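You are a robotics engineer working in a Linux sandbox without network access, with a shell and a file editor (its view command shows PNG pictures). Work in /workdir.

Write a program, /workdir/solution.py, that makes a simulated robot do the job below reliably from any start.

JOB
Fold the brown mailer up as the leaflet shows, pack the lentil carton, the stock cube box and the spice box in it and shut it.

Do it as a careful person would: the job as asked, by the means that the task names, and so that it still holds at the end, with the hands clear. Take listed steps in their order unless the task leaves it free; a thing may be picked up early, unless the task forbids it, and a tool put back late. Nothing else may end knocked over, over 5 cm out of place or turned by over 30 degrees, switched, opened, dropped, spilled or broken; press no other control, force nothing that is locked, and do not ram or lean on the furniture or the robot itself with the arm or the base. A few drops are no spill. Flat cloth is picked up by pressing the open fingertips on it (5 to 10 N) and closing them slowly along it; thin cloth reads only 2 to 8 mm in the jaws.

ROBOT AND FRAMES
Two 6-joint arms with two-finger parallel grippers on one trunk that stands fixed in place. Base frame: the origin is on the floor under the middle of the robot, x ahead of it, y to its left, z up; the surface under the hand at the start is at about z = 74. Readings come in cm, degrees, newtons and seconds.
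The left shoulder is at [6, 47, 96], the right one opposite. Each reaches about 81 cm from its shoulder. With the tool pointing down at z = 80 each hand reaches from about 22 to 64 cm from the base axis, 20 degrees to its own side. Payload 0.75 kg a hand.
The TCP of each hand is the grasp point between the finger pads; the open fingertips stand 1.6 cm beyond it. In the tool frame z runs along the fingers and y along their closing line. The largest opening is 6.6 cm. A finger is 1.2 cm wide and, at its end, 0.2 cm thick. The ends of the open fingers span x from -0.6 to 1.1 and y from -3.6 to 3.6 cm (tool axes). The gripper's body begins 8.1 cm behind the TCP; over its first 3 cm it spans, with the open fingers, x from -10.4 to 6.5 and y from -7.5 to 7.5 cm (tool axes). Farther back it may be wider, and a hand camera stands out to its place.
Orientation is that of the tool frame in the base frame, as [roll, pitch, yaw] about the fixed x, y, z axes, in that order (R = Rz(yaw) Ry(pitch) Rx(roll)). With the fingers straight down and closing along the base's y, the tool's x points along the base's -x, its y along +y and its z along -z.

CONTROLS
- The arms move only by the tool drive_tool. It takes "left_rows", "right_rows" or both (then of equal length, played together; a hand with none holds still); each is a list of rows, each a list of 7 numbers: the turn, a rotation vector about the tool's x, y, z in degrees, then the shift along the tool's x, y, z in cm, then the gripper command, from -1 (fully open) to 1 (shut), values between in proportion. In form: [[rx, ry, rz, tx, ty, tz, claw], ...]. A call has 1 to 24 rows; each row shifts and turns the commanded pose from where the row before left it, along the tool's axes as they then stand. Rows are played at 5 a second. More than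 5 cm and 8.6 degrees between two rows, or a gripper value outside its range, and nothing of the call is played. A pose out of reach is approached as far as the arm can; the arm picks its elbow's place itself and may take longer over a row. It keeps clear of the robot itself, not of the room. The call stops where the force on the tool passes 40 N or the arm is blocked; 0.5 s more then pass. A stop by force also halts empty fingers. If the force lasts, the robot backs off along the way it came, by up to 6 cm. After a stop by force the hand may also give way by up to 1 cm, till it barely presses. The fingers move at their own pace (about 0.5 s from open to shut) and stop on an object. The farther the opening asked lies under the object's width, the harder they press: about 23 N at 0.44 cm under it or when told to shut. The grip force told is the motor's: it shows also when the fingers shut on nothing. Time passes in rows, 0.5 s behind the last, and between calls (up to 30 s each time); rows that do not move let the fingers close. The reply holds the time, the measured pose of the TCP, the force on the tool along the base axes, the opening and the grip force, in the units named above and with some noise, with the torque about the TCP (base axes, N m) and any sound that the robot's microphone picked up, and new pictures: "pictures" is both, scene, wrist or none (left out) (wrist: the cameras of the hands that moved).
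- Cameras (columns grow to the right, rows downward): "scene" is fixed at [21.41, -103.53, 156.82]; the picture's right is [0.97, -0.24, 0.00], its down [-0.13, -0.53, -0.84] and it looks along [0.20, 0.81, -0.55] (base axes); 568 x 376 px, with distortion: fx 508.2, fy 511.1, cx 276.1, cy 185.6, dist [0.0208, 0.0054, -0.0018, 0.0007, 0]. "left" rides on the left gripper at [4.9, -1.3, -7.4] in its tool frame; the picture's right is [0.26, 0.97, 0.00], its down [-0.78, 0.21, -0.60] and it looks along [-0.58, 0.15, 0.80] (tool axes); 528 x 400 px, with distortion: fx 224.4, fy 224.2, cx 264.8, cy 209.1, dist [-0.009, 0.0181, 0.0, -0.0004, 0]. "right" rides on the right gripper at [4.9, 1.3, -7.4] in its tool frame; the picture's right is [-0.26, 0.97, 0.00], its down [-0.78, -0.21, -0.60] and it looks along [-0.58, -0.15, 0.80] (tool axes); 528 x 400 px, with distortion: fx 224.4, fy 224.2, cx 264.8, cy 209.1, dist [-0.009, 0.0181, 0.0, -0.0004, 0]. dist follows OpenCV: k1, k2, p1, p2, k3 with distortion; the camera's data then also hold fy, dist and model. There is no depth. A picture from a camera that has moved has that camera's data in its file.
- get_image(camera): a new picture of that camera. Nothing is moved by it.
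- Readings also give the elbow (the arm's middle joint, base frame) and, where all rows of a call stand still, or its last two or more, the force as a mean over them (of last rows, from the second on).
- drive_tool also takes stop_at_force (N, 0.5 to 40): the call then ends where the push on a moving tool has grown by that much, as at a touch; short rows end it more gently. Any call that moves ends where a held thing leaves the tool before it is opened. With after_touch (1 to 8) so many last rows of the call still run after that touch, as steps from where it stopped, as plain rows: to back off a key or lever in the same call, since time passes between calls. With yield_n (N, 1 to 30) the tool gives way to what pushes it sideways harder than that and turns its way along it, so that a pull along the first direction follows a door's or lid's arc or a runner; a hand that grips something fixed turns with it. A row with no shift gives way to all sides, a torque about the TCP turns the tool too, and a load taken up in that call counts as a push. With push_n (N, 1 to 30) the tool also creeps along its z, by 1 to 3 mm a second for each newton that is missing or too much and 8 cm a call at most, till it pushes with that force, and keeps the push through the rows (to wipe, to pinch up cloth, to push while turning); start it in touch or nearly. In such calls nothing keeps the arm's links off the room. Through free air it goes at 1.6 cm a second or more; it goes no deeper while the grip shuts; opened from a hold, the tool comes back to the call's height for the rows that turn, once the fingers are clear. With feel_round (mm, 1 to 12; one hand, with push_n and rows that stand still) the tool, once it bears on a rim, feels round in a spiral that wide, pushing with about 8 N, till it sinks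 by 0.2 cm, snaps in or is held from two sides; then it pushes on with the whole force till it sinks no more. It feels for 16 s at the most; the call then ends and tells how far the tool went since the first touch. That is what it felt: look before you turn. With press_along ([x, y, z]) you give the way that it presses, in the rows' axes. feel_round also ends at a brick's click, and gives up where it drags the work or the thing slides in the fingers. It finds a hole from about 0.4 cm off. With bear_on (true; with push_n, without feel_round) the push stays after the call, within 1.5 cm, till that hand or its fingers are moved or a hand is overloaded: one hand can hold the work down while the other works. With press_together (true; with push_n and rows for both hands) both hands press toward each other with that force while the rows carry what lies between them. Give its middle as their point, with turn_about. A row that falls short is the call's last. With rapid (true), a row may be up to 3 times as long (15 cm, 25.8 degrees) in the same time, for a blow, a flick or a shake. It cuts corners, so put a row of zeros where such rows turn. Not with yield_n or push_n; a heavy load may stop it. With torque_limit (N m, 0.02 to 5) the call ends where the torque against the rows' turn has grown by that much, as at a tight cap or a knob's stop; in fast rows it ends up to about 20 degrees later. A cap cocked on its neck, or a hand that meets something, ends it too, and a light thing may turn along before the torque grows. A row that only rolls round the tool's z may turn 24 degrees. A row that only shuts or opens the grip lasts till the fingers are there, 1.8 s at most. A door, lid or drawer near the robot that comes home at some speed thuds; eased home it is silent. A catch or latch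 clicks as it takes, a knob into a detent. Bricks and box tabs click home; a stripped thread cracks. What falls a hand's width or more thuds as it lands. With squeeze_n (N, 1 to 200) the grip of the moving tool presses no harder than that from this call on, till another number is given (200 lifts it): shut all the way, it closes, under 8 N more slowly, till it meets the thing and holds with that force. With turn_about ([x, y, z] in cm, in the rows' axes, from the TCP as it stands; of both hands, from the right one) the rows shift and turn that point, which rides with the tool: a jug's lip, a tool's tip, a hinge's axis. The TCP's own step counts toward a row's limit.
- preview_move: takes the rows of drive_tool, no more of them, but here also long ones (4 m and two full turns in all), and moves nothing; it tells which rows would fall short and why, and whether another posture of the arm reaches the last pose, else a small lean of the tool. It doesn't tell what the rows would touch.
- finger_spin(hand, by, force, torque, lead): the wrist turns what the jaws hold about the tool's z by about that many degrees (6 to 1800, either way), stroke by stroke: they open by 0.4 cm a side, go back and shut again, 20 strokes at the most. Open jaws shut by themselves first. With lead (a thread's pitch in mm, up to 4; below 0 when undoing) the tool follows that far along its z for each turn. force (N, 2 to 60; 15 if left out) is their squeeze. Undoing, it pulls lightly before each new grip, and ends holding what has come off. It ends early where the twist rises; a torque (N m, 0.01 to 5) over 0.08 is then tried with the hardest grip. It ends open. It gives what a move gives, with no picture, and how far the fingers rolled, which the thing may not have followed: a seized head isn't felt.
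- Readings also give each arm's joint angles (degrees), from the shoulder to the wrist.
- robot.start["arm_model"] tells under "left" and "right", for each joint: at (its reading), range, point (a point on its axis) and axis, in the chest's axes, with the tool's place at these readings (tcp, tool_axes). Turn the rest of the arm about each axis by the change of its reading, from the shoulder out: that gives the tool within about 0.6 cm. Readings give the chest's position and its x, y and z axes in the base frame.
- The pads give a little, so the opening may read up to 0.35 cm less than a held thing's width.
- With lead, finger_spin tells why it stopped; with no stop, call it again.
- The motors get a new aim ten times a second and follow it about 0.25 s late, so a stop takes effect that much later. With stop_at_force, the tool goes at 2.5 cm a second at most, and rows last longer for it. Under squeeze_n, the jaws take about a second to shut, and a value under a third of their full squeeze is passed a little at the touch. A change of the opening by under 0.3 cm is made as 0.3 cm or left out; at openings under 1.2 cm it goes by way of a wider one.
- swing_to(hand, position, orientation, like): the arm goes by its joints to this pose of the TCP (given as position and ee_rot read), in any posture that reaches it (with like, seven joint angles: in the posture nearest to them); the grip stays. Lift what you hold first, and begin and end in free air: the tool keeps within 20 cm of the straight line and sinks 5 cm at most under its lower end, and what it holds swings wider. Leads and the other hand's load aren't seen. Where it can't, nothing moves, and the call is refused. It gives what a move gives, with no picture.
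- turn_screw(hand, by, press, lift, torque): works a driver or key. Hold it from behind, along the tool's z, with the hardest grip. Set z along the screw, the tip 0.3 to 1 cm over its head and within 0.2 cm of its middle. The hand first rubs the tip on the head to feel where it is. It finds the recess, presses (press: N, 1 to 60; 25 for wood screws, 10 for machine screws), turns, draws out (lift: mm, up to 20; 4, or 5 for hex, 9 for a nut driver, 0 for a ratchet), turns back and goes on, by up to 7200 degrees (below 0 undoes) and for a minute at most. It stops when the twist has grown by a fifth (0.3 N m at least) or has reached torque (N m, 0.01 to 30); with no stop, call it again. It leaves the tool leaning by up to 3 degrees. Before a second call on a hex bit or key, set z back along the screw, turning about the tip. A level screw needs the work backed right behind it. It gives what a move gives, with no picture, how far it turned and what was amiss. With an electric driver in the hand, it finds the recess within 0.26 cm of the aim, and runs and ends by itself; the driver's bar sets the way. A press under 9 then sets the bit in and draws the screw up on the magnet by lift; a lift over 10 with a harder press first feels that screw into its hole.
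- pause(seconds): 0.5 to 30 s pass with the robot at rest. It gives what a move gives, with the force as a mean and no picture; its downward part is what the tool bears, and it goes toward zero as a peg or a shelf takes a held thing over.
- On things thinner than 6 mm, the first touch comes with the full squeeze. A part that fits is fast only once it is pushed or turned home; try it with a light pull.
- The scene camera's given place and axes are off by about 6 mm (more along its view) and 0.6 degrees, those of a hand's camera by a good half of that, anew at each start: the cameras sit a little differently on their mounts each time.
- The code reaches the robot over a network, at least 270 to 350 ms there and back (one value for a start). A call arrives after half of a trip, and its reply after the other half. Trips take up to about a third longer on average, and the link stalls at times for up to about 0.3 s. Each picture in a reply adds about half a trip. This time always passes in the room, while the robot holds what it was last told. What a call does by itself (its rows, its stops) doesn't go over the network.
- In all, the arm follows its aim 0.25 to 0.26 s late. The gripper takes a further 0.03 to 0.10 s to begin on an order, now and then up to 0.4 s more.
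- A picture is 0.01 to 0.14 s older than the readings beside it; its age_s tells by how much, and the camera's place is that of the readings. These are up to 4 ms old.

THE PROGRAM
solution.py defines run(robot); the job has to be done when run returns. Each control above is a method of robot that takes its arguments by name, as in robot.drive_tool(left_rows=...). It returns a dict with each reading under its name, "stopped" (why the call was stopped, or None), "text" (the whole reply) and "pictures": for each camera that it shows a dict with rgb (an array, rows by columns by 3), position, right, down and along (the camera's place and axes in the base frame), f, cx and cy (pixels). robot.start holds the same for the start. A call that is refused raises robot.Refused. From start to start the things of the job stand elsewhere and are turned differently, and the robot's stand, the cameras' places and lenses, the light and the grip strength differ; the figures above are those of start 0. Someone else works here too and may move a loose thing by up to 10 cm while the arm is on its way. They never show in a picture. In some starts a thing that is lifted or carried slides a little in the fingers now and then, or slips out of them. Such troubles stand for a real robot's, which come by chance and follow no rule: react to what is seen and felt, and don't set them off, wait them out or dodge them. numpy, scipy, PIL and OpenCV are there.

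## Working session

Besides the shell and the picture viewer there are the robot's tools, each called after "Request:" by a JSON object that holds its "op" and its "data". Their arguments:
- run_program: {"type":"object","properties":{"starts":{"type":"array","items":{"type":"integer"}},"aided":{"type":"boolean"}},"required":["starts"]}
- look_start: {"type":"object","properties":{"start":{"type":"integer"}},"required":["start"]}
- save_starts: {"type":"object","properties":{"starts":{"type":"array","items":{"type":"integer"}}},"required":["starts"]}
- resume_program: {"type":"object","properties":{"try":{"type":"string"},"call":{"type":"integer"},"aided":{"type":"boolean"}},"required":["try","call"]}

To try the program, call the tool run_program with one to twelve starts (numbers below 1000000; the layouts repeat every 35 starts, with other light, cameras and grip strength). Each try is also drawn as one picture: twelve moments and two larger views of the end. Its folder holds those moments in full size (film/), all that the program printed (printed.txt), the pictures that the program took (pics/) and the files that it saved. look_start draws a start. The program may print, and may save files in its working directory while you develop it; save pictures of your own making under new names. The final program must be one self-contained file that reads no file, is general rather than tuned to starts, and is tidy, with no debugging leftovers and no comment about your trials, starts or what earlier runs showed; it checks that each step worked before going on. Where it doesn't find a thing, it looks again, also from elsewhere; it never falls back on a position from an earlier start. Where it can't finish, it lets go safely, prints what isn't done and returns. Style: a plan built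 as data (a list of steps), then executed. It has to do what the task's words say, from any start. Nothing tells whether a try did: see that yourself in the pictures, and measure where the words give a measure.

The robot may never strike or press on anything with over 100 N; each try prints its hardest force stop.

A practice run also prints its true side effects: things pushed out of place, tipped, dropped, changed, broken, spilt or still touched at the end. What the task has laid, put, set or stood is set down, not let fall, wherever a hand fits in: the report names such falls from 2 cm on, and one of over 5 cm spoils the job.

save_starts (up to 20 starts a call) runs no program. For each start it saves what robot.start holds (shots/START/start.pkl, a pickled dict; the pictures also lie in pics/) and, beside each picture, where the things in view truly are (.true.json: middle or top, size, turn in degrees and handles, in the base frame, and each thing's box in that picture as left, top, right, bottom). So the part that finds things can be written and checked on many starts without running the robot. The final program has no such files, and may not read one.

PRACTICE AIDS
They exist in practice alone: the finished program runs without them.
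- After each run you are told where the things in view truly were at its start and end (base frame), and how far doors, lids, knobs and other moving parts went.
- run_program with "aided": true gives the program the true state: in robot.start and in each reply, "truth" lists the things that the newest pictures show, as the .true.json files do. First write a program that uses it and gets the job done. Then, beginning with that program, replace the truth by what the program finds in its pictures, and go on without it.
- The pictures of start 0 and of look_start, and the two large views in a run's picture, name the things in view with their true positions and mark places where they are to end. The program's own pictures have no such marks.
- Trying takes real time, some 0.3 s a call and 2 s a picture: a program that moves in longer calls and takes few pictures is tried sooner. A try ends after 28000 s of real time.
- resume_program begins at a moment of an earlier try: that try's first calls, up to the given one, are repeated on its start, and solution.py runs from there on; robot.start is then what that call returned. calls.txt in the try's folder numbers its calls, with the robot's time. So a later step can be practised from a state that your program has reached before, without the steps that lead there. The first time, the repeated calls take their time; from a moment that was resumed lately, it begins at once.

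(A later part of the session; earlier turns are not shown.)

```bash
cd /workdir && cat src/j_fold.py
```

```text
# ---------------------------------------------------------------- folding
#
# Folded card springs back by about two fifths, so each crease is bent well past the angle it is to keep.

def on_panel(name, point, **angles):
    """Where a point of the right half of the flat blank is, with the creases bent so."""
    return panel_frames({key.replace("_", " "): angle for key, angle in angles.items()})[name].out(point)


def let_set(cell, seconds):
    """Keeps a crease bent for a while, so that it takes its set."""
    cell.take(cell.robot.pause(seconds=seconds))


def press_floor(hand, spot, axes, opening, force):
    """Holds the mailer down with the fingertips on its floor."""
    hand.go(hand.at((spot[0], -12, 10), axes, opening), hand.at((*spot, 8), axes), hand.at((*spot, 1.1), axes),
            settle=0.15)
    hand.go(hand.at((*spot, 0.45), axes, pace=0.3), hand.at((*spot, 0.45), axes, push=-force * Z))


def lift_off(hand, *then):
    hand.go(hand.here(), hand.here(1.5 * Z), *then)


def leave_floor(hand):
    lift_off(hand, hand.here(8 * Z), hand.here((0, -14, 12)))


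def over_rim(hand, height, lean=37, **more):
    """A goal for the shut fingers with their lowest corner over the middle of the hand's own side wall."""
    return hand.at((-3, -9.6 + 0.5 * cosd(lean), RIM + 0.5 * sind(lean) + height), (90, lean, 0), 0, **more)


def press_rim(hand, force, lean=37):
    """The way onto the rim of the side wall, ending with that push."""
    return [over_rim(hand, 2.7, lean), over_rim(hand, 1, lean), over_rim(hand, -0.1, lean, pace=0.3),
            over_rim(hand, -0.1, lean, push=-force * Z)]


def leave_rim(hand):
    return [hand.here(), hand.here(1.5 * Z, pace=0.5), hand.here((-2, -10, 7))]


def drag_blank(cell, place):
    """Slides the blank there under the fingertips of both hands, which keep clear of its cuts and of a raised lid."""
    start, target = cell.box, on_table(*place)

    def touch(hand, z, **more):
        if cell.angles.get("back", 0) > 20:
            return hand.at((-2.5, -11.5, z), (90, 7, 0), 5, **more)
        near_robot = start.out(hand.mirror @ (2.5, -12.3, 0))[0] < 28.5
        return hand.at((8.8, -8, z) if near_robot else (2.5, -12.3, z), (90, 20, 0), 3, **more)

    def path(*heights, frame=start, **more):
        return lambda hand: [touch(hand, z, frame=frame, **more) for z in heights]

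    def drag(hand):
        first, last = (path(0.45, frame=frame, pace=0.6, push=-6 * Z)(hand)[0] for frame in (start, target))
        way = last.tip.p - first.tip.p
        return [first, last._replace(push=last.push + 2 * way / max(0.8, np.linalg.norm(way)))]
    both(cell, path(7, 4, 1), settle=0.15)
    both(cell, path(0.45, pace=0.3))
    both(cell, drag)
    cell.box = target
    both(cell, path(0.45, 4, 11, frame=target))


def lift_edge(cell, name, x, y, rock):
    """Presses the card with one fingertip, hooks its edge with the other and rocks back, to bend the edge up."""
    hand, span = cell.hands[name], 6.2

    def outer(inward, z, lean, **more):
        return hand.at((x, y + inward, z), (90, lean, 90), span, finger=-Y, **more)

    def inner(inward, z, lean, opening=span, **more):
        return hand.at((x, y + inward + span, z), (90, lean, 90), span, finger=Y, **more)._replace(opening=opening)

    hand.swing(outer(-0.9, 12, 2))
    hand.go(outer(-0.9, 6, 2), outer(-0.9, 1, 1), inner(-0.9, 0.9, 0), settle=0.15)
    hand.go(inner(-0.9, 0.3, 0, pace=0.3), inner(-0.9, 0.3, 0, push=-9 * Z))
    card = hand.fingertip(Y)[2]
    hand.go(inner(-0.9, card + 0.2, 0, pace=0.3), outer(-0.9, card - 0.1, 5, pace=0.3),
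            outer(-0.9, card - 0.3, 5, push=-9 * Z))
    table = hand.fingertip(-Y)[2]
    tilt = np.clip(np.degrees((card - table) / span) + 0.4, 0.5, 5)
    z, press = card + 0.08, 2 * Y - 24 * Z
    hand.go(outer(-0.9, table + 0.05, tilt + 1.5, push=-Z))
    for ease in (0.05, 0.13, 0.21, 0.29, 0.37):
        hand.go(outer(0.2, table + ease, tilt + 1.5, pace=0.25, push=-Z))
        if hand.fingertip(-Y)[1] > y - 0.1:
            break
    hand.go(inner(0.2, z, tilt, pace=0.2, push=-Z), inner(0.2, z, tilt, push=-24 * Z), inner(0.2, z, tilt, push=press))
    hand.go(inner(0.2, z, tilt, 0, push=press), squeeze_n=7.5)
    if hand.arm.width > span - 0.7:
        hand.go(inner(0.2, z, -4, 0, pace=2, push=press), inner(0.2, z + 0.1, -rock, 0, pace=2, push=press - 3 * Z))
    opening = min(WIDEST, hand.arm.width + 0.6)
    hand.go(hand.here(opening=opening), hand.here(0.5 * Z, opening, 0.5), squeeze_n=200)
    hand.go(hand.here((0, -0.6, 1.5), WIDEST, 0.5), inner(-0.5, 7, 0, WIDEST), inner(-0.5, 12, 0, WIDEST))


def raise_wall(cell, name, wall, skew, hold):
    """Takes a wall by its lifted ear and swings it over, while the other hand holds the floor down."""
    hand, s, top = cell.hands[name], 1 if wall == "back" else -1, 158
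    ear = f"right {wall} ear"

    def grip(angle):
        slant = np.interp(angle, (10, 60), (skew, 28))
        bend = np.interp(angle, (0, 10, 85, 100, 160), (50, 50, 0, -3, -42))
        held = Frame((s * 8.9, -10.4, CARD / 2), tool_axes((-s * sind(slant), cosd(slant), 0), (-s, 0, 0)))
        return panel_frames({wall: angle, ear: bend})[ear] @ held

    def swung(angle, peak=0, opening=0, pace=1.2):
        bending = max(0, angle - max(0, 0.55 * (max(angle, peak) - 12))) / 7.2
        inward = np.interp(angle, (0, 20, 70, 90, 120, 160), (0, 4, 6, 10, 12, 4))
        push = bending * vec(-s * sind(angle), 0, cosd(angle)) - inward * vec(s * cosd(angle), 0, sind(angle))
        return hand.at(grip(angle).p, grip(angle).R, opening, pace, push)

    def under(y, z, opening=4, pace=2.5):
        return hand.at((s * 8.9, y, z), grip(0).R, opening, pace, finger=-Z)

    press_floor(hand.other, *hold, 22)
    hand.go(hand.at((0, -26, 16), (60, 0, 0)))
    hand.swing(hand.at((s * 6, -21, 14), grip(0).R), wrist=-1)
    hand.go(under(-16.6, 6), under(-16.6, 1.5), under(-16, 0.8, pace=0.4), settle=0.15)
    hand.go(under(-11, 0.8, pace=0.7), under(-10.8, 0.9, 3, 0.1), under(-10.6, 0.9, 2, 0.1), under(-10.4, 0.9, 1, 0.1),
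            swung(0, opening=1, pace=0.3), settle=0.2)
    hand.go(swung(0), squeeze_n=200)
    if hand.arm.width < 0.08:
        raise Failed(f"the {wall} ear is not between the fingers")
    hand.go(*map(swung, np.linspace(9, 98, 10)), carrying=True)
    lift_off(hand.other, hand.other.at((-2 - s, -7, 7), (80, 25, 0)), hand.other.at((-4, -24, 11), (90, 15, 0)))
    hand.go(*map(swung, np.linspace(104, top, 10)), carrying=True)
    let_set(cell, 15)
    hand.go(*[swung(angle, top, pace=1.5) for angle in np.linspace(top, 85, 8)[1:]], swung(85)._replace(push=0 * Z))
    hand.go(hand.here(opening=3))
    hand.go(hand.here(back=9), hand.here((0, -4, 4), back=9))


def fold_ears(cell, name):
    """Sweeps this side's ears in with the shut fingers."""
    hand, first, top = cell.hands[name], -20, 166
    press_floor(hand.other, (-1.5, -4), (90, 20, 0), 3.6, 14)
    for wall, s, headings in (("back", 1, (100, 88, 72, 64)), ("front", -1, (85, 90, 102, 114))):
        ear = f"right {wall} ear"

        def behind(angle, gap=0.3, out=4.0, pace=2.5):
            spot = panel_frames({wall: cell.angles[wall], ear: angle})[ear].out((s * 8.5, -9.5 - out, -gap))
            axes = (np.interp(angle, (0, 90, 140, 170), headings), np.interp(angle, (0, 90), (42, 54)), 0)
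            return hand.at(spot, axes, 0, pace)
        if cell.angles.get(f"{name} {wall} ear", 0) < 55:
            start = behind(first, 1.6, 7)
            hand.go(hand.at((0, -21, 12), (90, 45, 0), 0), start._replace(tip=Frame(6 * Z) @ start.tip), start,
                    behind(first, 1.3), *[behind(angle, pace=1) for angle in np.linspace(first, top, 9)])
            let_set(cell, 3)
            hand.go(*[behind(angle, pace=1.5) for angle in np.linspace(top, 60, 5)],
                    behind(55, 1.5), hand.at((s * 3, -17, 9), (90, 45, 0)))
    hand.go(hand.at((0, -21, 12), (90, 45, 0)))
    leave_floor(hand.other)


def square_walls(cell):
    """Pushes the front and back walls upright, where the ears' friction on the floor keeps them."""
    hand = cell.hands["left"]
    press_floor(hand.other, (-1.8, -4.5), (90, 18, -90), 0, 16)
    axes = (75, 45, 0)
    hand.go(hand.at((-9, -16, 12), axes, 0), hand.at((-10, -8, 8), axes), hand.at((-9, -7.5, 4.5), axes),
            hand.at((-5.9, -7.5, 4.5), axes, pace=0.5), hand.at((-8, -7.5, 4.5), axes, pace=0.3),
            hand.at((-9, -16, 10), axes))
    axes = (100, 50, 0)
    hand.go(hand.at((12, -19, 11), axes), hand.at((12, -11.5, 11), axes), hand.at((5.6, -11.5, 11), axes, pace=0.5),
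            hand.at((9.5, -11.5, 11), axes, pace=0.3), hand.at((10, -19, 11), axes), hand.at((-1, -22, 13), (90, 45, 0)))
    leave_floor(hand.other)


def roll_side(cell, name):
    """Lifts the side, rolls it over the ears and presses its tabs into the floor."""
    hand, holder, x = cell.hands[name], cell.hands[name].other, -3.3
    rim_stands = cell.angles.get(holder.name + " outer", 0) > 80

    def scoop(y, z, pace=2.5):
        return hand.at((0, y, z), (90, 55, 90), 5, pace, finger=-Z)

    def raised(outer, inner):
        return scoop(*on_panel("right inner", (0, -19.92, -0.1), right_outer=outer, right_top=inner,
                               right_inner=inner)[1:], pace=1)

    def lead(y, z, opening, pace=2.5, lean=55, push=(0, 0, 0)):
        axes = rot_y(-np.interp(lean, (28, 48), (13, 0))) @ posture(90, lean, 90)
        return hand.at((x, y, z), axes, opening, pace, push, finger=Y)

    def astride(y, z, lean=0):
        return lead(y, z, (y + 10) / cosd(lean), 1, lean)

    def press_home():
        """Squeezes the two walls together, lower down if the tabs stick on the floor, and presses them into it."""
        hand.go(lead(-8.5, 2, 1.9, 0.3, 0))
        hand.go(hand.here(opening=0), squeeze_n=12)
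        if hand.arm.width > 1.2:
            hand.go(astride(-7.7, 2), astride(-7.7, 1)._replace(pace=0.3), squeeze_n=200)
            hand.go(lead(-8.5, 1, 1.5, 0.3, 0), lead(-9.5, 1, 0, 0.2, 0))
            let_set(cell, 2)
        else:
            hand.go(hand.here(-0.7 * Z, 0, 0.15, -15 * Z))
            hand.go(hand.here())
            hand.go(hand.here(opening=1.5), squeeze_n=200)

    if rim_stands:
        holder.go(*press_rim(holder, 22))
    else:
        press_floor(holder, (-1.8, -4.5), (90, 18, -90), 0, 16)
    hand.swing(hand.at((-1, -22, 14), (90, 45, 90)))
    if cell.angles.get(name + " outer", 0) < 38:
        hand.go(scoop(-23.5, 7), scoop(-23.5, 1.8), scoop(-23, 0.75, 0.4), settle=0.15)
        hand.go(scoop(-20, 0.75, 0.6), raised(10, 12), raised(22, 12), raised(40, 12), raised(64, 16), raised(40, 11),
                scoop(-22, 5.5), scoop(-23, 7))
        hand.go(lead(-23, 6.5, 0), lead(-19, 6, 0), lead(-14.5, 7, 0, 1), lead(-11.5, 7.6, 0, 0.8),
                lead(-10.6, 7.8, 1.5, 0.8))
        hand.go(lead(-9.4, 7.9, 2.5, 0.5), lead(-8.4, 7.7, 3, 0.5))
    else:
        hand.go(lead(-17, 7.9, 5.5), lead(-13, 7.9, 5.5, 1), lead(-9.5, 8.6, 5, 0.6), lead(-7.2, 8.2, 5, 0.4))
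    hand.go(lead(-7.3, 6.8, 3.9, 0.4, 46), lead(-7.3, 5.4, 3.9, 0.3, 46, -8 * Z))
    let_set(cell, 5)
    if rim_stands and holder.fingertip(Y)[2] < RIM - 0.6:
        raise Failed("the box has slid from under the holding hand")
    if hand.fingertip(Y)[2] > 5.9:
        raise Failed(f"the {name} side does not fold in")
    hand.go(*[astride(*spot) for spot in ((-7.3, 5.1, 46), (-7, 4.8, 40), (-6.5, 4.4, 30), (-6, 3.9, 20),
                                          (-5.7, 3.3, 10), (-5.6, 2.7))])
    let_set(cell, 3)
    clicks = cell.clicks
    hand.go(*[astride(*spot) for spot in ((-5.8, 2.1), (-6.1, 1.5), (-6.5, 1.1), (-6.9, 1), (-7.3, 1), (-7.7, 1.2),
                                          (-8.1, 1.4), (-8.5, 1.7))])
    for _ in range(6):
        with suppress(Stopped):
            holder.go(holder.here(push=(-8 if rim_stands else -16) * Z))
            press_home()
        if cell.clicks >= clicks + 2:
            break
    hand.go(hand.here(opening=2.5 if cell.clicks > clicks else WIDEST), squeeze_n=200)
    hand.go(hand.here(7.5 * Z, pace=1.5))
    hand.go(hand.at((-3.5, -16, 11), (90, 35, 90)), hand.at((-3.5, -18, 13), (90, 35, 0)))
    if rim_stands:
        holder.go(*leave_rim(holder))
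    else:
        leave_floor(holder)


def seat_sides(cell):
    both(cell, lambda hand: press_rim(hand, 15))
    both(cell, leave_rim)


def slide_box(cell, place):
    """Slides the open box there with the fingertips on its rims, or on the side that still lies flat."""
    def contact(hand, height, pace=2.5, push=0):
        if cell.angles.get(hand.name + " outer", 0) > 80:
            return over_rim(hand, height - 0.2, pace=pace, push=-push * Z)
        return hand.at((-3, -13, 0.4 + height), (90, 30, 0), 0, pace, -push * Z)
    if near(cell.box, on_table(*place), 1, 2.5):
        return
    both(cell, lambda hand: [contact(hand, 4), contact(hand, 1.2)], settle=0.2)
    both(cell, lambda hand: [contact(hand, 0, 0.3), contact(hand, 0, push=4)])
    cell.box = on_table(*place)
    both(cell, lambda hand: [contact(hand, 0, 0.8, 4)])
    both(cell, leave_rim)


FLAP_REST = 60


def on_flap(hand, lid, flap, opening=0, back=0, **more):
    """A goal for the fingers on both faces of the tuck flap."""
    held = Frame((26.18, -4.6, CARD / 2), tool_axes((-cosd(63), sind(63), 0), (sind(63), cosd(63), 0)))
    pose = panel_frames({"back": 90, "lid": lid, "flap": flap})["flap"] @ held @ Frame(-back * Z)
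    return hand.at(pose.p, pose.R, opening, **more)


def crease_flap(hand, lid, flap):
    """Shuts the fingers that stand round the flap, sets the lid upright, creases the flap and lets go."""
    top = 116
    hand.go(on_flap(hand, lid, flap))
    if hand.arm.width < 0.08:
        raise Failed("the flap is not between the fingers")
    if lid > 0:
        hand.go(*[on_flap(hand, angle, flap, pace=1.5) for angle in np.linspace(lid, -7, 4)])
        let_set(hand.cell, 3)
    hand.go(*[on_flap(hand, min(angle / 3, 3), angle, pace=1.5, push=1.2 * X)
              for angle in np.linspace(flap, top, 9)[1:]])
    let_set(hand.cell, 2)
    if hand.arm.width < 0.08:
        raise Failed("the flap has slid out of the fingers")
    hand.go(*[on_flap(hand, 2, angle, pace=1.5) for angle in np.linspace(top, 62, 5)[1:]])
    hand.go(on_flap(hand, 2, 62, 3))
    hand.go(on_flap(hand, 2, 62, 3, back=6), hand.here((-3, -8, 0), back=6))


def bend_flap(cell):
    """Takes the tuck flap by its faces and creases it toward the inside."""
    hand, flap = cell.hands["right"], cell.angles.get("flap", 0)
    hand.other.go(*press_rim(hand.other, 12))
    hand.swing(on_flap(hand, 0, flap, back=8))
    hand.go(on_flap(hand, 0, flap, 5, back=8), on_flap(hand, 0, flap, 5))
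    crease_flap(hand, 0, flap)
    cell.locked.add("flap")
    cell.felt.add("flap")
    hand.other.go(*leave_rim(hand.other))


def fold_wing(cell, name):
    """Sweeps a wing of the lid in, while the other hand holds the box down by the goods in it."""
    hand, holder, top = cell.hands[name], cell.hands[name].other, 165

    def behind(angle, gap=0.3, out=3.4, load=1.0, pace=2.5):
        force = load * np.interp(angle, (60, 120), (17, 12)) / out
        wing = panel_frames({"back": 90, "lid": 1.83 * force * cosd(angle), "right wing": angle})["right wing"]
        axes = (np.interp(angle, (0, 90, 140, 170), (105, 88, 72, 62)), 54, 0)
        return hand.at(wing.out((16.1, -8.72 - out, -gap)), axes, 0, pace, force * wing.R[:, 2])

    def on_goods(z, **more):
        return holder.at((-0.3, -0.7, z), (0, 19, 180), **more)

    way = [holder.at((-7, -14, 13), (30, 25, 180), 0), holder.at((-4, -2, 9), PACKING), on_goods(4)]
    holder.swing(way[0])
    holder.go(*way, on_goods(2.8), settle=0.15)
    holder.go(on_goods(2.25, pace=0.3), on_goods(2.25, push=-22 * Z))
    first = min(30, cell.angles.get(name + " wing", 0))
    hand.swing(hand.at((2, -22, 15), (100, 54, 0)))
    hand.go(hand.at((4, -21, 13), (100, 54, 0), 0), behind(0, 2.2, 7.4, 0), behind(0, 2, load=0),
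            behind(first, load=0, pace=1), *[behind(angle, pace=0.6) for angle in np.linspace(first + 10, top, 10)])
    let_set(cell, 3)
    if hand.shortfall < 1.4:
        cell.felt.add(name + " wing")
    hand.go(*[behind(angle, load=max(0, (angle - 95) / (top - 95)), pace=1.5) for angle in np.linspace(top, 80, 5)],
            behind(70, 1.5, load=0), hand.at((0, -18, 12), (90, 45, 0)), hand.at((-3, -22, 14), (90, 30, 0)))
    lift_off(holder, *reversed(way), holder.at((-8, -19, 15), (30, 25, 180)))


LID_Y, LID_LEAN = -1.0, 58


def prop_lid(hand, lid):
    """The way for the shut fingers to the free edge of their side's wing, where they keep the lid from falling."""
    def before_wing(gap, outside):
        edge = on_panel("right wing", (19.2, -13.63 - gap, 0), back=90, lid=lid, right_wing=90)
        return hand.at(edge + (2.2 - outside) * vec(0, sind(LID_LEAN), -cosd(LID_LEAN)), (90, LID_LEAN, 0), 0, 1.5)
    return [before_wing(2.5, 7), before_wing(2.5, 0), before_wing(0.7, 0)]


def tuck_flap(hand, lid):
    """Pinches the flap toward the lid and brings the lid down till the flap's edge is inside the front wall.

    The lid's stiff crease backs the pinch; once it has been bent, the other hand has to.
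    """
    def pinch(lid, flap, on_flap=3.0, on_lid=3.0, gap=0.0, off=0.0, push=(0, 0), pace=2.5):
        frames = panel_frames({"back": 90, "lid": lid, "flap": flap})
        a = frames["flap"].out((23.18 + on_flap, LID_Y, -CARD / 2 - off))
        b = frames["lid"].out((23.18 - on_lid, LID_Y, -CARD / 2 - gap))
        axes = rot_y(-np.degrees(np.arctan2(b[2] - a[2], b[0] - a[0]))) @ posture(90, LID_LEAN, 180)
        return hand.at((a + b) / 2 + 0.5 * axes[:, 0], axes, min(WIDEST, np.linalg.norm(b - a)), pace,
                       frames["lid"].R @ (-push[0], 0, push[1]))

    def bend(flap, on_lid, gap):
        force = 0.072 * max(0, flap - FLAP_REST)
        return pinch(lid - 3 + force * (11.48 * cosd(flap) + 4.3) / 1.8, flap, 4.3, on_lid, gap,
                     push=(force * sind(flap), force * cosd(flap)), pace=0.7)

    holder, start = hand.other, pinch(lid - 3, FLAP_REST, 4.3, 0, 1.2, 1)
    prop = prop_lid(holder, lid) if "lid" in hand.cell.felt else []
    holder.go(*(prop or press_rim(holder, 14, LID_LEAN)))
    hand.go(start._replace(tip=Frame(3 * Z) @ start.tip), start)
    hand.go(bend(FLAP_REST, 0.3, 1.2), bend(75, 1, 1.3), bend(88, 1.8, 1.3), bend(100, 2.4, 1), bend(114, 3, 0.4))
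    if prop:
        holder.go(*reversed(prop), *press_rim(holder, 14, LID_LEAN))
    hand.cell.felt.add("lid")
    hand.go(*[pinch(angle, 114, push=(3.5, 1.35), pace=0.9) for angle in (*np.arange(lid + 5, 48, 9), 52)])
    for flap in (122, 131, 140):
        hand.go(*[pinch(angle, flap, push=(push, 1.8), pace=0.5)
                  for angle, push in ((54, 3.5), (58, 3.5), (63, 3), (68, 2), (72, 1.5))])
        if hand.held_up < 0.7:
            holder.go(*leave_rim(holder))
            return
        hand.go(pinch(55, flap, push=(3.5, 1.8), pace=0.5))
    raise Failed("the flap's edge does not go inside the front wall")


def reopen_lid(cell):
    """Lifts a lid that is half down by its flap, since only on an upright lid can the flap be pinched in."""
    def round_flap(lid, **more):
        return on_flap(hand, lid, 80 - lid, WIDEST, pace=1.5, **more)

    hand, low = cell.hands["right"], min(59, cell.angles["lid"] + 6)
    hand.other.go(*press_rim(hand.other, 14, LID_LEAN))
    hand.swing(round_flap(20, back=7))
    hand.go(round_flap(low, back=5), *map(round_flap, np.linspace(low, 20, 5)))
    crease_flap(hand, 20, FLAP_REST)
    hand.other.go(*leave_rim(hand.other))
    cell.angles["lid"] = 4


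def shut_lid(cell):
    """Tucks the flap in, unless it is in already, and presses the lid home with one fingertip."""
    def on_lid(angle, opening=6, tilt=6, gap=0.15, pace=0.5, force=0):
        axes = rot_y(-tilt) @ posture(90, LID_LEAN, 180)
        spot = on_panel("lid", (20.18, LID_Y, -gap), back=90, lid=angle) + 0.5 * axes[:, 0]
        return hand.at(spot, axes, opening, pace, -force * Z, finger=X)

    cell.locked -= {"lid", "flap"}
    cell.felt.discard("shut")
    tucked = cell.angles["lid"] > (56 if cell.angles["flap"] > 85 else 66)
    if not tucked and cell.angles["lid"] > 15:
        reopen_lid(cell)
    hand, lid = cell.hands["right"], min(90, cell.angles["lid"])
    hand.swing(hand.at((3, -12, 24), (90, LID_LEAN, 180)))
    if not tucked:
        tuck_flap(hand, lid)
        hand.go(on_lid(72, 4.2, 28, force=1), on_lid(72, 5.2, 18, force=1), on_lid(73, 6, 10, force=1))
    else:
        hand.go(on_lid(lid, gap=4, pace=2.5), on_lid(lid, gap=1))
    hand.go(*[on_lid(angle, force=2) for angle in (80, 87) if angle > lid])
    for force in (5, 9, 14):
        hand.go(on_lid(90, force=force))
        let_set(cell, 3)
        if hand.held_up < 0:
            cell.felt.add("shut")
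            break
    hand.go(on_lid(90, gap=1, pace=0.4), on_lid(90, gap=6, pace=2.5), hand.at((-3, -16, 17), (90, LID_LEAN, 180)))
```

```bash
cd /workdir && cat src/k_plan.py src/e_cell.py
```

```text
# ---------------------------------------------------------------- the plan

class Step(NamedTuple):
    """What to do, how to tell that it worked, and how far (cm, degrees) the mailer may lie from its place for it."""
    words: str
    action: Callable
    arguments: tuple
    check: Callable
    tries: int = 3
    slack: tuple = (4, 15)


def folded(**ranges):
    """A check that these creases stand at angles within (least, usual, most)."""
    ranges = {name.replace("_", " "): angles for name, angles in ranges.items()}

    def check(cell, extra=()):
        look(cell, {name: usual for name, (_, usual, _) in ranges.items()}, extra)
        return all(least <= cell.angles[name] <= most for name, (least, _, most) in ranges.items())
    return check


def creased(name, **ranges):
    """A check for a crease that shows badly in pictures, so that the fingers must also have felt it give."""
    return lambda cell: folded(**ranges)(cell) and name in cell.felt


def turned_in(name):
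    """A check of this side's ears, with one more picture from where the front one is not seen on edge."""
    def check(cell):
        cell.hands[name].swing(cell.hands[name].at((2, -22, 14), (100, 15, 0)))
        return folded(**{f"{name} {wall} ear": TURNED_IN for wall in ("front", "back")})(cell, [cell.picture(name)])
    return check


def placed(place, distance=1.3, angle=3):
    def check(cell):
        look(cell)
        return near(cell.box, on_table(*place), distance, angle)
    return check


def is_locked(cell):
    """Whether both sides stand; from then on the box's body is known to be square and its lid upright."""
    if not folded(left_outer=SQUARE, right_outer=SQUARE)(cell):
        return False
    cell.angles = {name: 90 for name in PANELS if name.endswith(("front", "back", "ear", "outer", "top", "inner"))}
    cell.angles["lid"] = 0
    cell.locked = set(cell.angles)
    return True


def goods_steps(words, action, check, goods):
    return [Step(words.format(good.name), action, (good,), lambda cell, good=good: check(cell, good), 4) for good in goods]


FIRST_PLACE, SECOND_PLACE, THIRD_PLACE, PACKING_PLACE = (33.8, 1.5, 14), (42.2, 3.8, 1), (41.5, 10.5, 0), (38.5, 1, 0)
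CLOSE = (1.7, 6)
LIFTED, STANDING, TURNED_IN, SQUARE = (10, 16, 40), (70, 83, 100), (55, 93, 120), (80, 90, 98)

PLAN = [
    Step("find the blank", survey, (), is_surveyed),
    *goods_steps("set the {} aside", set_aside, is_aside, GOODS),
    Step("slide the blank between the hands", drag_blank, (FIRST_PLACE,), placed(FIRST_PLACE), 7),
    Step("lift the right side's edge", lift_edge, ("right", 0, -21.97, 42), folded(right_inner=LIFTED), 5, CLOSE),
    Step("lift the right front ear", lift_edge, ("right", -8.6, -15.03, 40), folded(right_front_ear=LIFTED), 5, CLOSE),
    Step("lift the left side's edge", lift_edge, ("left", 0, -21.97, 42), folded(left_inner=LIFTED), 5, CLOSE),
    Step("lift the left back ear", lift_edge, ("left", 8.6, -15.03, 37), folded(left_back_ear=LIFTED), 5, CLOSE),
    Step("raise the back wall", raise_wall, ("left", "back", 28, ((-3, 0), (70, 35, 0), 5)),
         folded(back=STANDING, lid=(-15, 0, 15), left_back_ear=(-40, 0, 40), right_back_ear=(-40, -10, 40)), 3, CLOSE),
    Step("slide the blank outward", drag_blank, (SECOND_PLACE,), placed(SECOND_PLACE), 7),
    Step("raise the front wall", raise_wall, ("right", "front", 5, ((-1.2, -1), (82, 20, 0), 3.6)),
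         folded(front=STANDING, left_front_ear=(-40, -5, 40), right_front_ear=(-40, 0, 40))),
    Step("fold the right ears in", fold_ears, ("right",), turned_in("right")),
    Step("fold the left ears in", fold_ears, ("left",), turned_in("left")),
    Step("push the walls upright", square_walls, (), folded(front=(76, 88, 98), back=SQUARE)),
    Step("roll the left side in", roll_side, ("left",), folded(left_outer=SQUARE, left_top=(50, 88, 120), left_inner=(60, 92, 130))),
    Step("slide the box to the left", slide_box, (THIRD_PLACE,), placed(THIRD_PLACE, 1.5, 4), 4),
    Step("roll the right side in", roll_side, ("right",), folded(right_outer=SQUARE, right_top=(50, 88, 120), right_inner=(60, 92, 130))),
    Step("press the sides home", seat_sides, (), is_locked),
    Step("slide the box between the hands", slide_box, (PACKING_PLACE,), placed(PACKING_PLACE), 4),
    *goods_steps("pack the {}", pack, is_packed, (LENTILS, STOCK)),
    Step("make room between them", make_gap, (), has_gap),
    *goods_steps("pack the {}", pack, is_packed, (SPICE,)),
    Step("make room for the wings", close_up, (), has_room_for_wings, 4),
    Step("crease the tuck flap", bend_flap, (), creased("flap", flap=(45, FLAP_REST, 75))),
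    Step("fold the left wing in", fold_wing, ("left",), creased("left wing", left_wing=(55, 95, 130))),
    Step("fold the right wing in", fold_wing, ("right",), creased("right wing", right_wing=(55, 95, 130))),
    Step("set the box straight", slide_box, (PACKING_PLACE,), placed(PACKING_PLACE, 1.5, 4), 4),
    Step("shut the lid", shut_lid, (), creased("shut", lid=(85, 90, 180), flap=(75, 90, 180)), 4),
]


def lower_load(hand):
    """Brings a good that is still in the fingers down till it rests on something."""
    good, hand.holds = hand.holds, None
    if good and hand.arm.width > good.width - 1:
        hand.go(hand.here((0.65 - hand.fingertip(Y)[2]) * Z, pace=0.5), stop_at_force=10)


def back_off(cell):
    """Lets go of everything and draws both hands back into free air, the one that holds the mailer down last."""
    for hand in sorted(cell.hands.values(), key=lambda hand: hand.name not in cell.moved):
        if hand.is_clear:
            continue
        for move in (lambda: lower_load(hand),
                     lambda: hand.go(hand.here(opening=WIDEST), squeeze_n=200),
                     lambda: hand.go(hand.here(0.5 * Z, pace=0.5), hand.here(0.5 * Z, back=7)),
                     lambda: hand.go(hand.here((0, -4, max(0, 13 - hand.fingertip(Y)[2]))))):
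            with suppress(Failed, cell.robot.Refused):
                move()


def carry_out(cell, step, placing=None):
    """Does a step till its check passes; returns what was amiss if it never does.

    If the mailer has left its place meanwhile, the last step that placed it is done again first.
    """
    trouble = None
    for _ in range(step.tries):
        if placing and not near(cell.box, on_table(*placing.arguments[0]), *step.slack):
            carry_out(cell, placing)
        trouble = "it does not look right"
        try:
            step.action(cell, *step.arguments)
        except (Failed, cell.robot.Refused) as error:
            trouble = str(error)
            back_off(cell)
        try:
            if step.check(cell):
                return None
        except (Failed, cell.robot.Refused) as error:
            trouble = str(error)
            back_off(cell)
    return trouble


def run(robot):
    cell, placing = Cell(robot), None
    for number, step in enumerate(PLAN):
        places = step.action in (drag_blank, slide_box)
        trouble = carry_out(cell, step, None if places else placing)
        if trouble:
            print(f"Could not {step.words}: {trouble}.")
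            print("Not done: " + "; ".join(left.words for left in PLAN[number:]) + ".")
            return
        placing = step if places else placing
    print("The mailer is folded, packed and shut.")

# ---------------------------------------------------------------- moving and looking

class Stopped(Failed):
    """A move ended early."""


class Goal(NamedTuple):
    """Where the fingertips are to be, how far open, how fast they go there (cm a row) and their push (N)."""
    tip: Frame
    opening: float = None
    pace: float = 2.5
    push: np.ndarray = np.zeros(3)


class Cell:
    """The robot, with its estimates of its own errors and of where the mailer is."""

    def __init__(self, robot):
        self.robot = robot
        self.reply = robot.start
        self.arms = {hand: Arm(hand, robot.start) for hand in HANDS}
        self.hands = {hand: Hand(self, hand) for hand in HANDS}
        self.scene = given_frame(robot.start["pictures"]["scene"])
        self.balance = {camera: Picture(data, given_frame(data)).white_balance()
                        for camera, data in robot.start["pictures"].items()}
        self.box = on_table(0, 0, 0)
        self.angles = {}
        self.locked = set()
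        self.felt = set()
        self.goods = {}
        self.inside = []
        self.views = []
        self.clicks = 0
        self.moved = ()

    def take(self, reply):
        self.clicks += "".join(re.findall("heard: .*", reply.get("text", ""))).count("click")
        if "left_position" in reply:
            self.reply = reply
            for arm in self.arms.values():
                arm.read(reply)
        return reply

    def picture(self, camera, reply=None):
        data = (reply or self.take(self.robot.get_image(camera=camera)))["pictures"][camera]
        if camera == "scene":
            return Picture(data, self.scene, balance=self.balance[camera])
        arm = self.arms[camera]
        return Picture(data, arm.true_tool(arm.joints) @ arm.mount, camera, arm.joints, self.balance[camera])

    def planned_tip(self, hand):
        arm = self.arms[hand]
        return arm.true_tool(arm.aim) @ TIP

    def sample_paths(self, paths):
        """One (tip, opening, push) a row for each hand.

        The hands pass their n-th goals together, and wait at sharp corners, which the trailing arm would cut.
        """
        rows = {hand: [] for hand in paths}
        last = {hand: (self.planned_tip(hand), self.arms[hand].opening, self.arms[hand].push) for hand in paths}
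        speeds = np.zeros((len(paths), 3))
        for index in range(max(map(len, paths.values()))):
            goals = {hand: path[min(index, len(path) - 1)] for hand, path in paths.items()}
            count = 1
            for hand, goal in goals.items():
                tip, _, push = last[hand]
                swing = np.linalg.norm(rotvec(tip.R.T @ goal.tip.R)) / min(7.0, 2 + 3 * goal.pace)
                travel = np.linalg.norm(goal.tip.p - tip.p) / goal.pace
                count = max(count, int(np.ceil(max(travel, swing, np.linalg.norm(goal.push - push) / 3) - 1e-6)))
            before, speeds = speeds, np.array([goal.tip.p - last[hand][0].p for hand, goal in goals.items()]) / count
            jolt = np.minimum(np.linalg.norm(speeds - before, axis=1), 1.4 * np.linalg.norm(before, axis=1)).max()
            for hand, goal in goals.items():
                tip, opening, push = last[hand]
                rows[hand] += [last[hand]] * int(jolt / 1.3)
                last[hand] = (goal.tip, opening if goal.opening is None else goal.opening, goal.push)
                rows[hand] += [(tip.toward(goal.tip, share), last[hand][1], push + share * (goal.push - push))
                               for share in np.arange(1, count + 1) / count]
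        return rows

    def play(self, commands, carrying=False, **options):
        """Sends the hands through these commanded (frame, opening) pairs.

        Card may slide out of the fingers on the way, which stops both arms; they then go on as they were told.
        """
        while any(commands.values()):
            rows = {hand + "_rows": [self.arms[hand].row_to(*command) for command in frames[:24]]
                    for hand, frames in commands.items()}
            reply = self.take(self.robot.drive_tool(pictures="none", **rows, **options))
            played = 24
            if reply["stopped"] or "out of reach" in reply["text"]:
                slid = re.search(r"row (\d+).*held thing left", reply["stopped"] or "")
                if carrying or not slid:
                    self.forget_aims()
                    raise Stopped(reply["stopped"] or "a pose was out of reach")
                played = int(slid.group(1)) - 1
                for hand, arm in self.arms.items():
                    self.command(hand, commands[hand][played][0] if hand in commands else arm.command, arm.joints)
            commands = {hand: frames[played:] for hand, frames in commands.items()}

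    def command(self, hand, frame, like):
        """Goes there by the joints, which also tells exactly what pose the arm is commanded to."""
        for _ in range(3):
            reply = self.take(self.robot.swing_to(hand=hand, position=frame.p.tolist(),
                                                  orientation=roll_pitch_yaw(frame.R),
                                                  like=np.insert(like, 2, 0).tolist()))
            if "held thing left" not in (reply["stopped"] or ""):
                break
        self.arms[hand].command = frame
        if reply["stopped"]:
            self.forget_aims()
            raise Stopped(reply["stopped"])

    def move(self, settle=0, **given):
        """Moves through a list of goals for each hand named, leading each joint by its friction."""
        paths = {hand: given.pop(hand) for hand in HANDS if hand in given}
        commands, ends, self.moved = {}, {}, tuple(paths)
        for hand, rows in self.sample_paths(paths).items():
            arm, commands[hand] = self.arms[hand], []
            joints, lag = arm.aim, arm.lag
            for tip, opening, push in rows:
                new, miss = arm.joints_for(tip, joints)
                if miss > 0.5:
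                    raise Failed(f"the {hand} hand cannot reach {np.round(tip.p, 1)}")
                joints, lag = new, arm.lead(lag, joints, new)
                commands[hand].append((arm.command_for(joints, lag, push), opening))
            ends[hand] = (joints, lag, push)
        for hand, end in ends.items():
            self.arms[hand].aim, self.arms[hand].lag, self.arms[hand].push = end
        self.play(commands, **given)
        if settle:
            self.settle(paths, settle)

    def swing(self, hand, tip, wrist=1):
        """Goes there through free air, in the posture with the wrist bent that way."""
        arm = self.arms[hand]
        joints = arm.posture_for(tip, wrist)
        if joints is None:
            raise Failed(f"the {hand} hand cannot reach {np.round(tip.p, 1)}")
        lag = arm.lead(0, arm.joints, joints)
        self.command(hand, arm.command_for(joints, lag, np.zeros(3)), joints)
        arm.aim, arm.lag, arm.push = joints, lag, np.zeros(3)

    def forget_aims(self):
        """After a stop both arms are told to stay where they are."""
        for arm in self.arms.values():
            arm.aim, arm.lag, arm.push = arm.joints, np.zeros(6), np.zeros(3)
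            arm.command = arm.command_for(arm.aim, arm.lag, arm.push)

    def settle(self, hands, tolerance):
        """Pushes the joints that friction has left short of their aim."""
        for _ in range(5):
            commands = {}
            for hand in hands:
                arm = self.arms[hand]
                if self.hands[hand].shortfall > tolerance:
                    short, friction = arm.aim - arm.joints, arm.friction(arm.aim)
                    leading = np.sign(short) * arm.lag > 0.6 * friction
                    pushed = np.where(leading, arm.lag + short, 0.85 * np.sign(short) * friction)
                    arm.lag = np.clip(np.where(abs(short) > 0.04, pushed, arm.lag), -friction - 1, friction + 1)
                    commands[hand] = [(arm.command_for(arm.aim, arm.lag, arm.push), arm.opening)]
            if not commands:
                return
            self.play(commands)


def tool_axes(pointing, camera_side):
    """The tool's axes with the fingers pointing that way and the hand camera toward that side."""
    z = unit(pointing)
    y = unit(np.cross(z, camera_side))
    return np.array([np.cross(y, z), y, z]).T


def posture(heading, lean=0.0, roll=0.0):
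    """Fingers leaning by `lean` toward `heading` with the camera behind them, then rolled about themselves."""
    return rot_z(heading) @ rot_y(-lean) @ np.diag([-1.0, 1, -1]) @ rot_z(roll)


MIRROR = np.diag([1.0, -1, 1])


class Hand:
    """One hand at the mailer.  Poses are written for the right hand and mirrored for the left."""

    def __init__(self, cell, name):
        self.cell, self.name, self.arm = cell, name, cell.arms[name]
        self.mirror = np.eye(3) if name == "right" else MIRROR
        self.holds = None

    @property
    def other(self):
        return self.cell.hands["left" if self.name == "right" else "right"]

    def at(self, p, axes, opening=None, pace=2.5, push=(0, 0, 0), finger=None, frame=None):
        """A goal in the mailer's frame for the point between the tips, or for the tip that lies toward `finger`."""
        frame = frame or self.cell.box
        R = axes if np.ndim(axes) == 2 else posture(*axes)
        if finger is not None:
            p = p - np.sign(R[:, 1] @ finger) * R[:, 1] * opening / 2
        tip = Frame(self.mirror @ p, self.mirror @ R @ self.mirror)
        return Goal(frame @ tip, opening, pace, frame.R @ self.mirror @ push)

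    def here(self, shift=(0, 0, 0), opening=None, pace=2.5, push=(0, 0, 0), back=0.0):
        """A goal next to the present aim: shifted in the mailer's axes, and drawn back along the fingers."""
        tip, axes = self.cell.planned_tip(self.name), self.cell.box.R @ self.mirror
        return Goal(Frame(tip.p + axes @ shift - back * tip.R[:, 2], tip.R), opening, pace, axes @ push)

    def fingertip(self, finger):
        """Where in the mailer's frame the tip is that lies toward `finger`."""
        tip = self.cell.box.inverse() @ self.arm.tip
        side = np.sign(tip.R[:, 1] @ self.mirror @ finger)
        return self.mirror @ tip.out(side * Y * self.arm.width / 2)

    @property
    def is_over_box(self):
        return (abs(self.cell.box.into(self.arm.tip.p)) < (8, 13, 14)).all()

    @property
    def is_clear(self):
        """Whether the hand is empty and well away from the table and the mailer."""
        _, y, z = self.fingertip(Y)
        return not self.holds and z > 10 and y < -18

    @property
    def held_up(self):
        """How far above their aim the fingertips stand."""
        return self.arm.tip.p[2] - self.cell.planned_tip(self.name).p[2]

    @property
    def shortfall(self):
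        return np.linalg.norm(self.arm.tip.p - self.cell.planned_tip(self.name).p)

    def go(self, *goals, **options):
        self.cell.move(**{self.name: goals}, **options)

    def swing(self, goal, wrist=1):
        self.cell.swing(self.name, goal.tip, wrist)


def both(cell, path, **options):
    """Moves both hands along the same path, mirrored."""
    cell.move(**{name: path(hand) for name, hand in cell.hands.items()}, **options)
```

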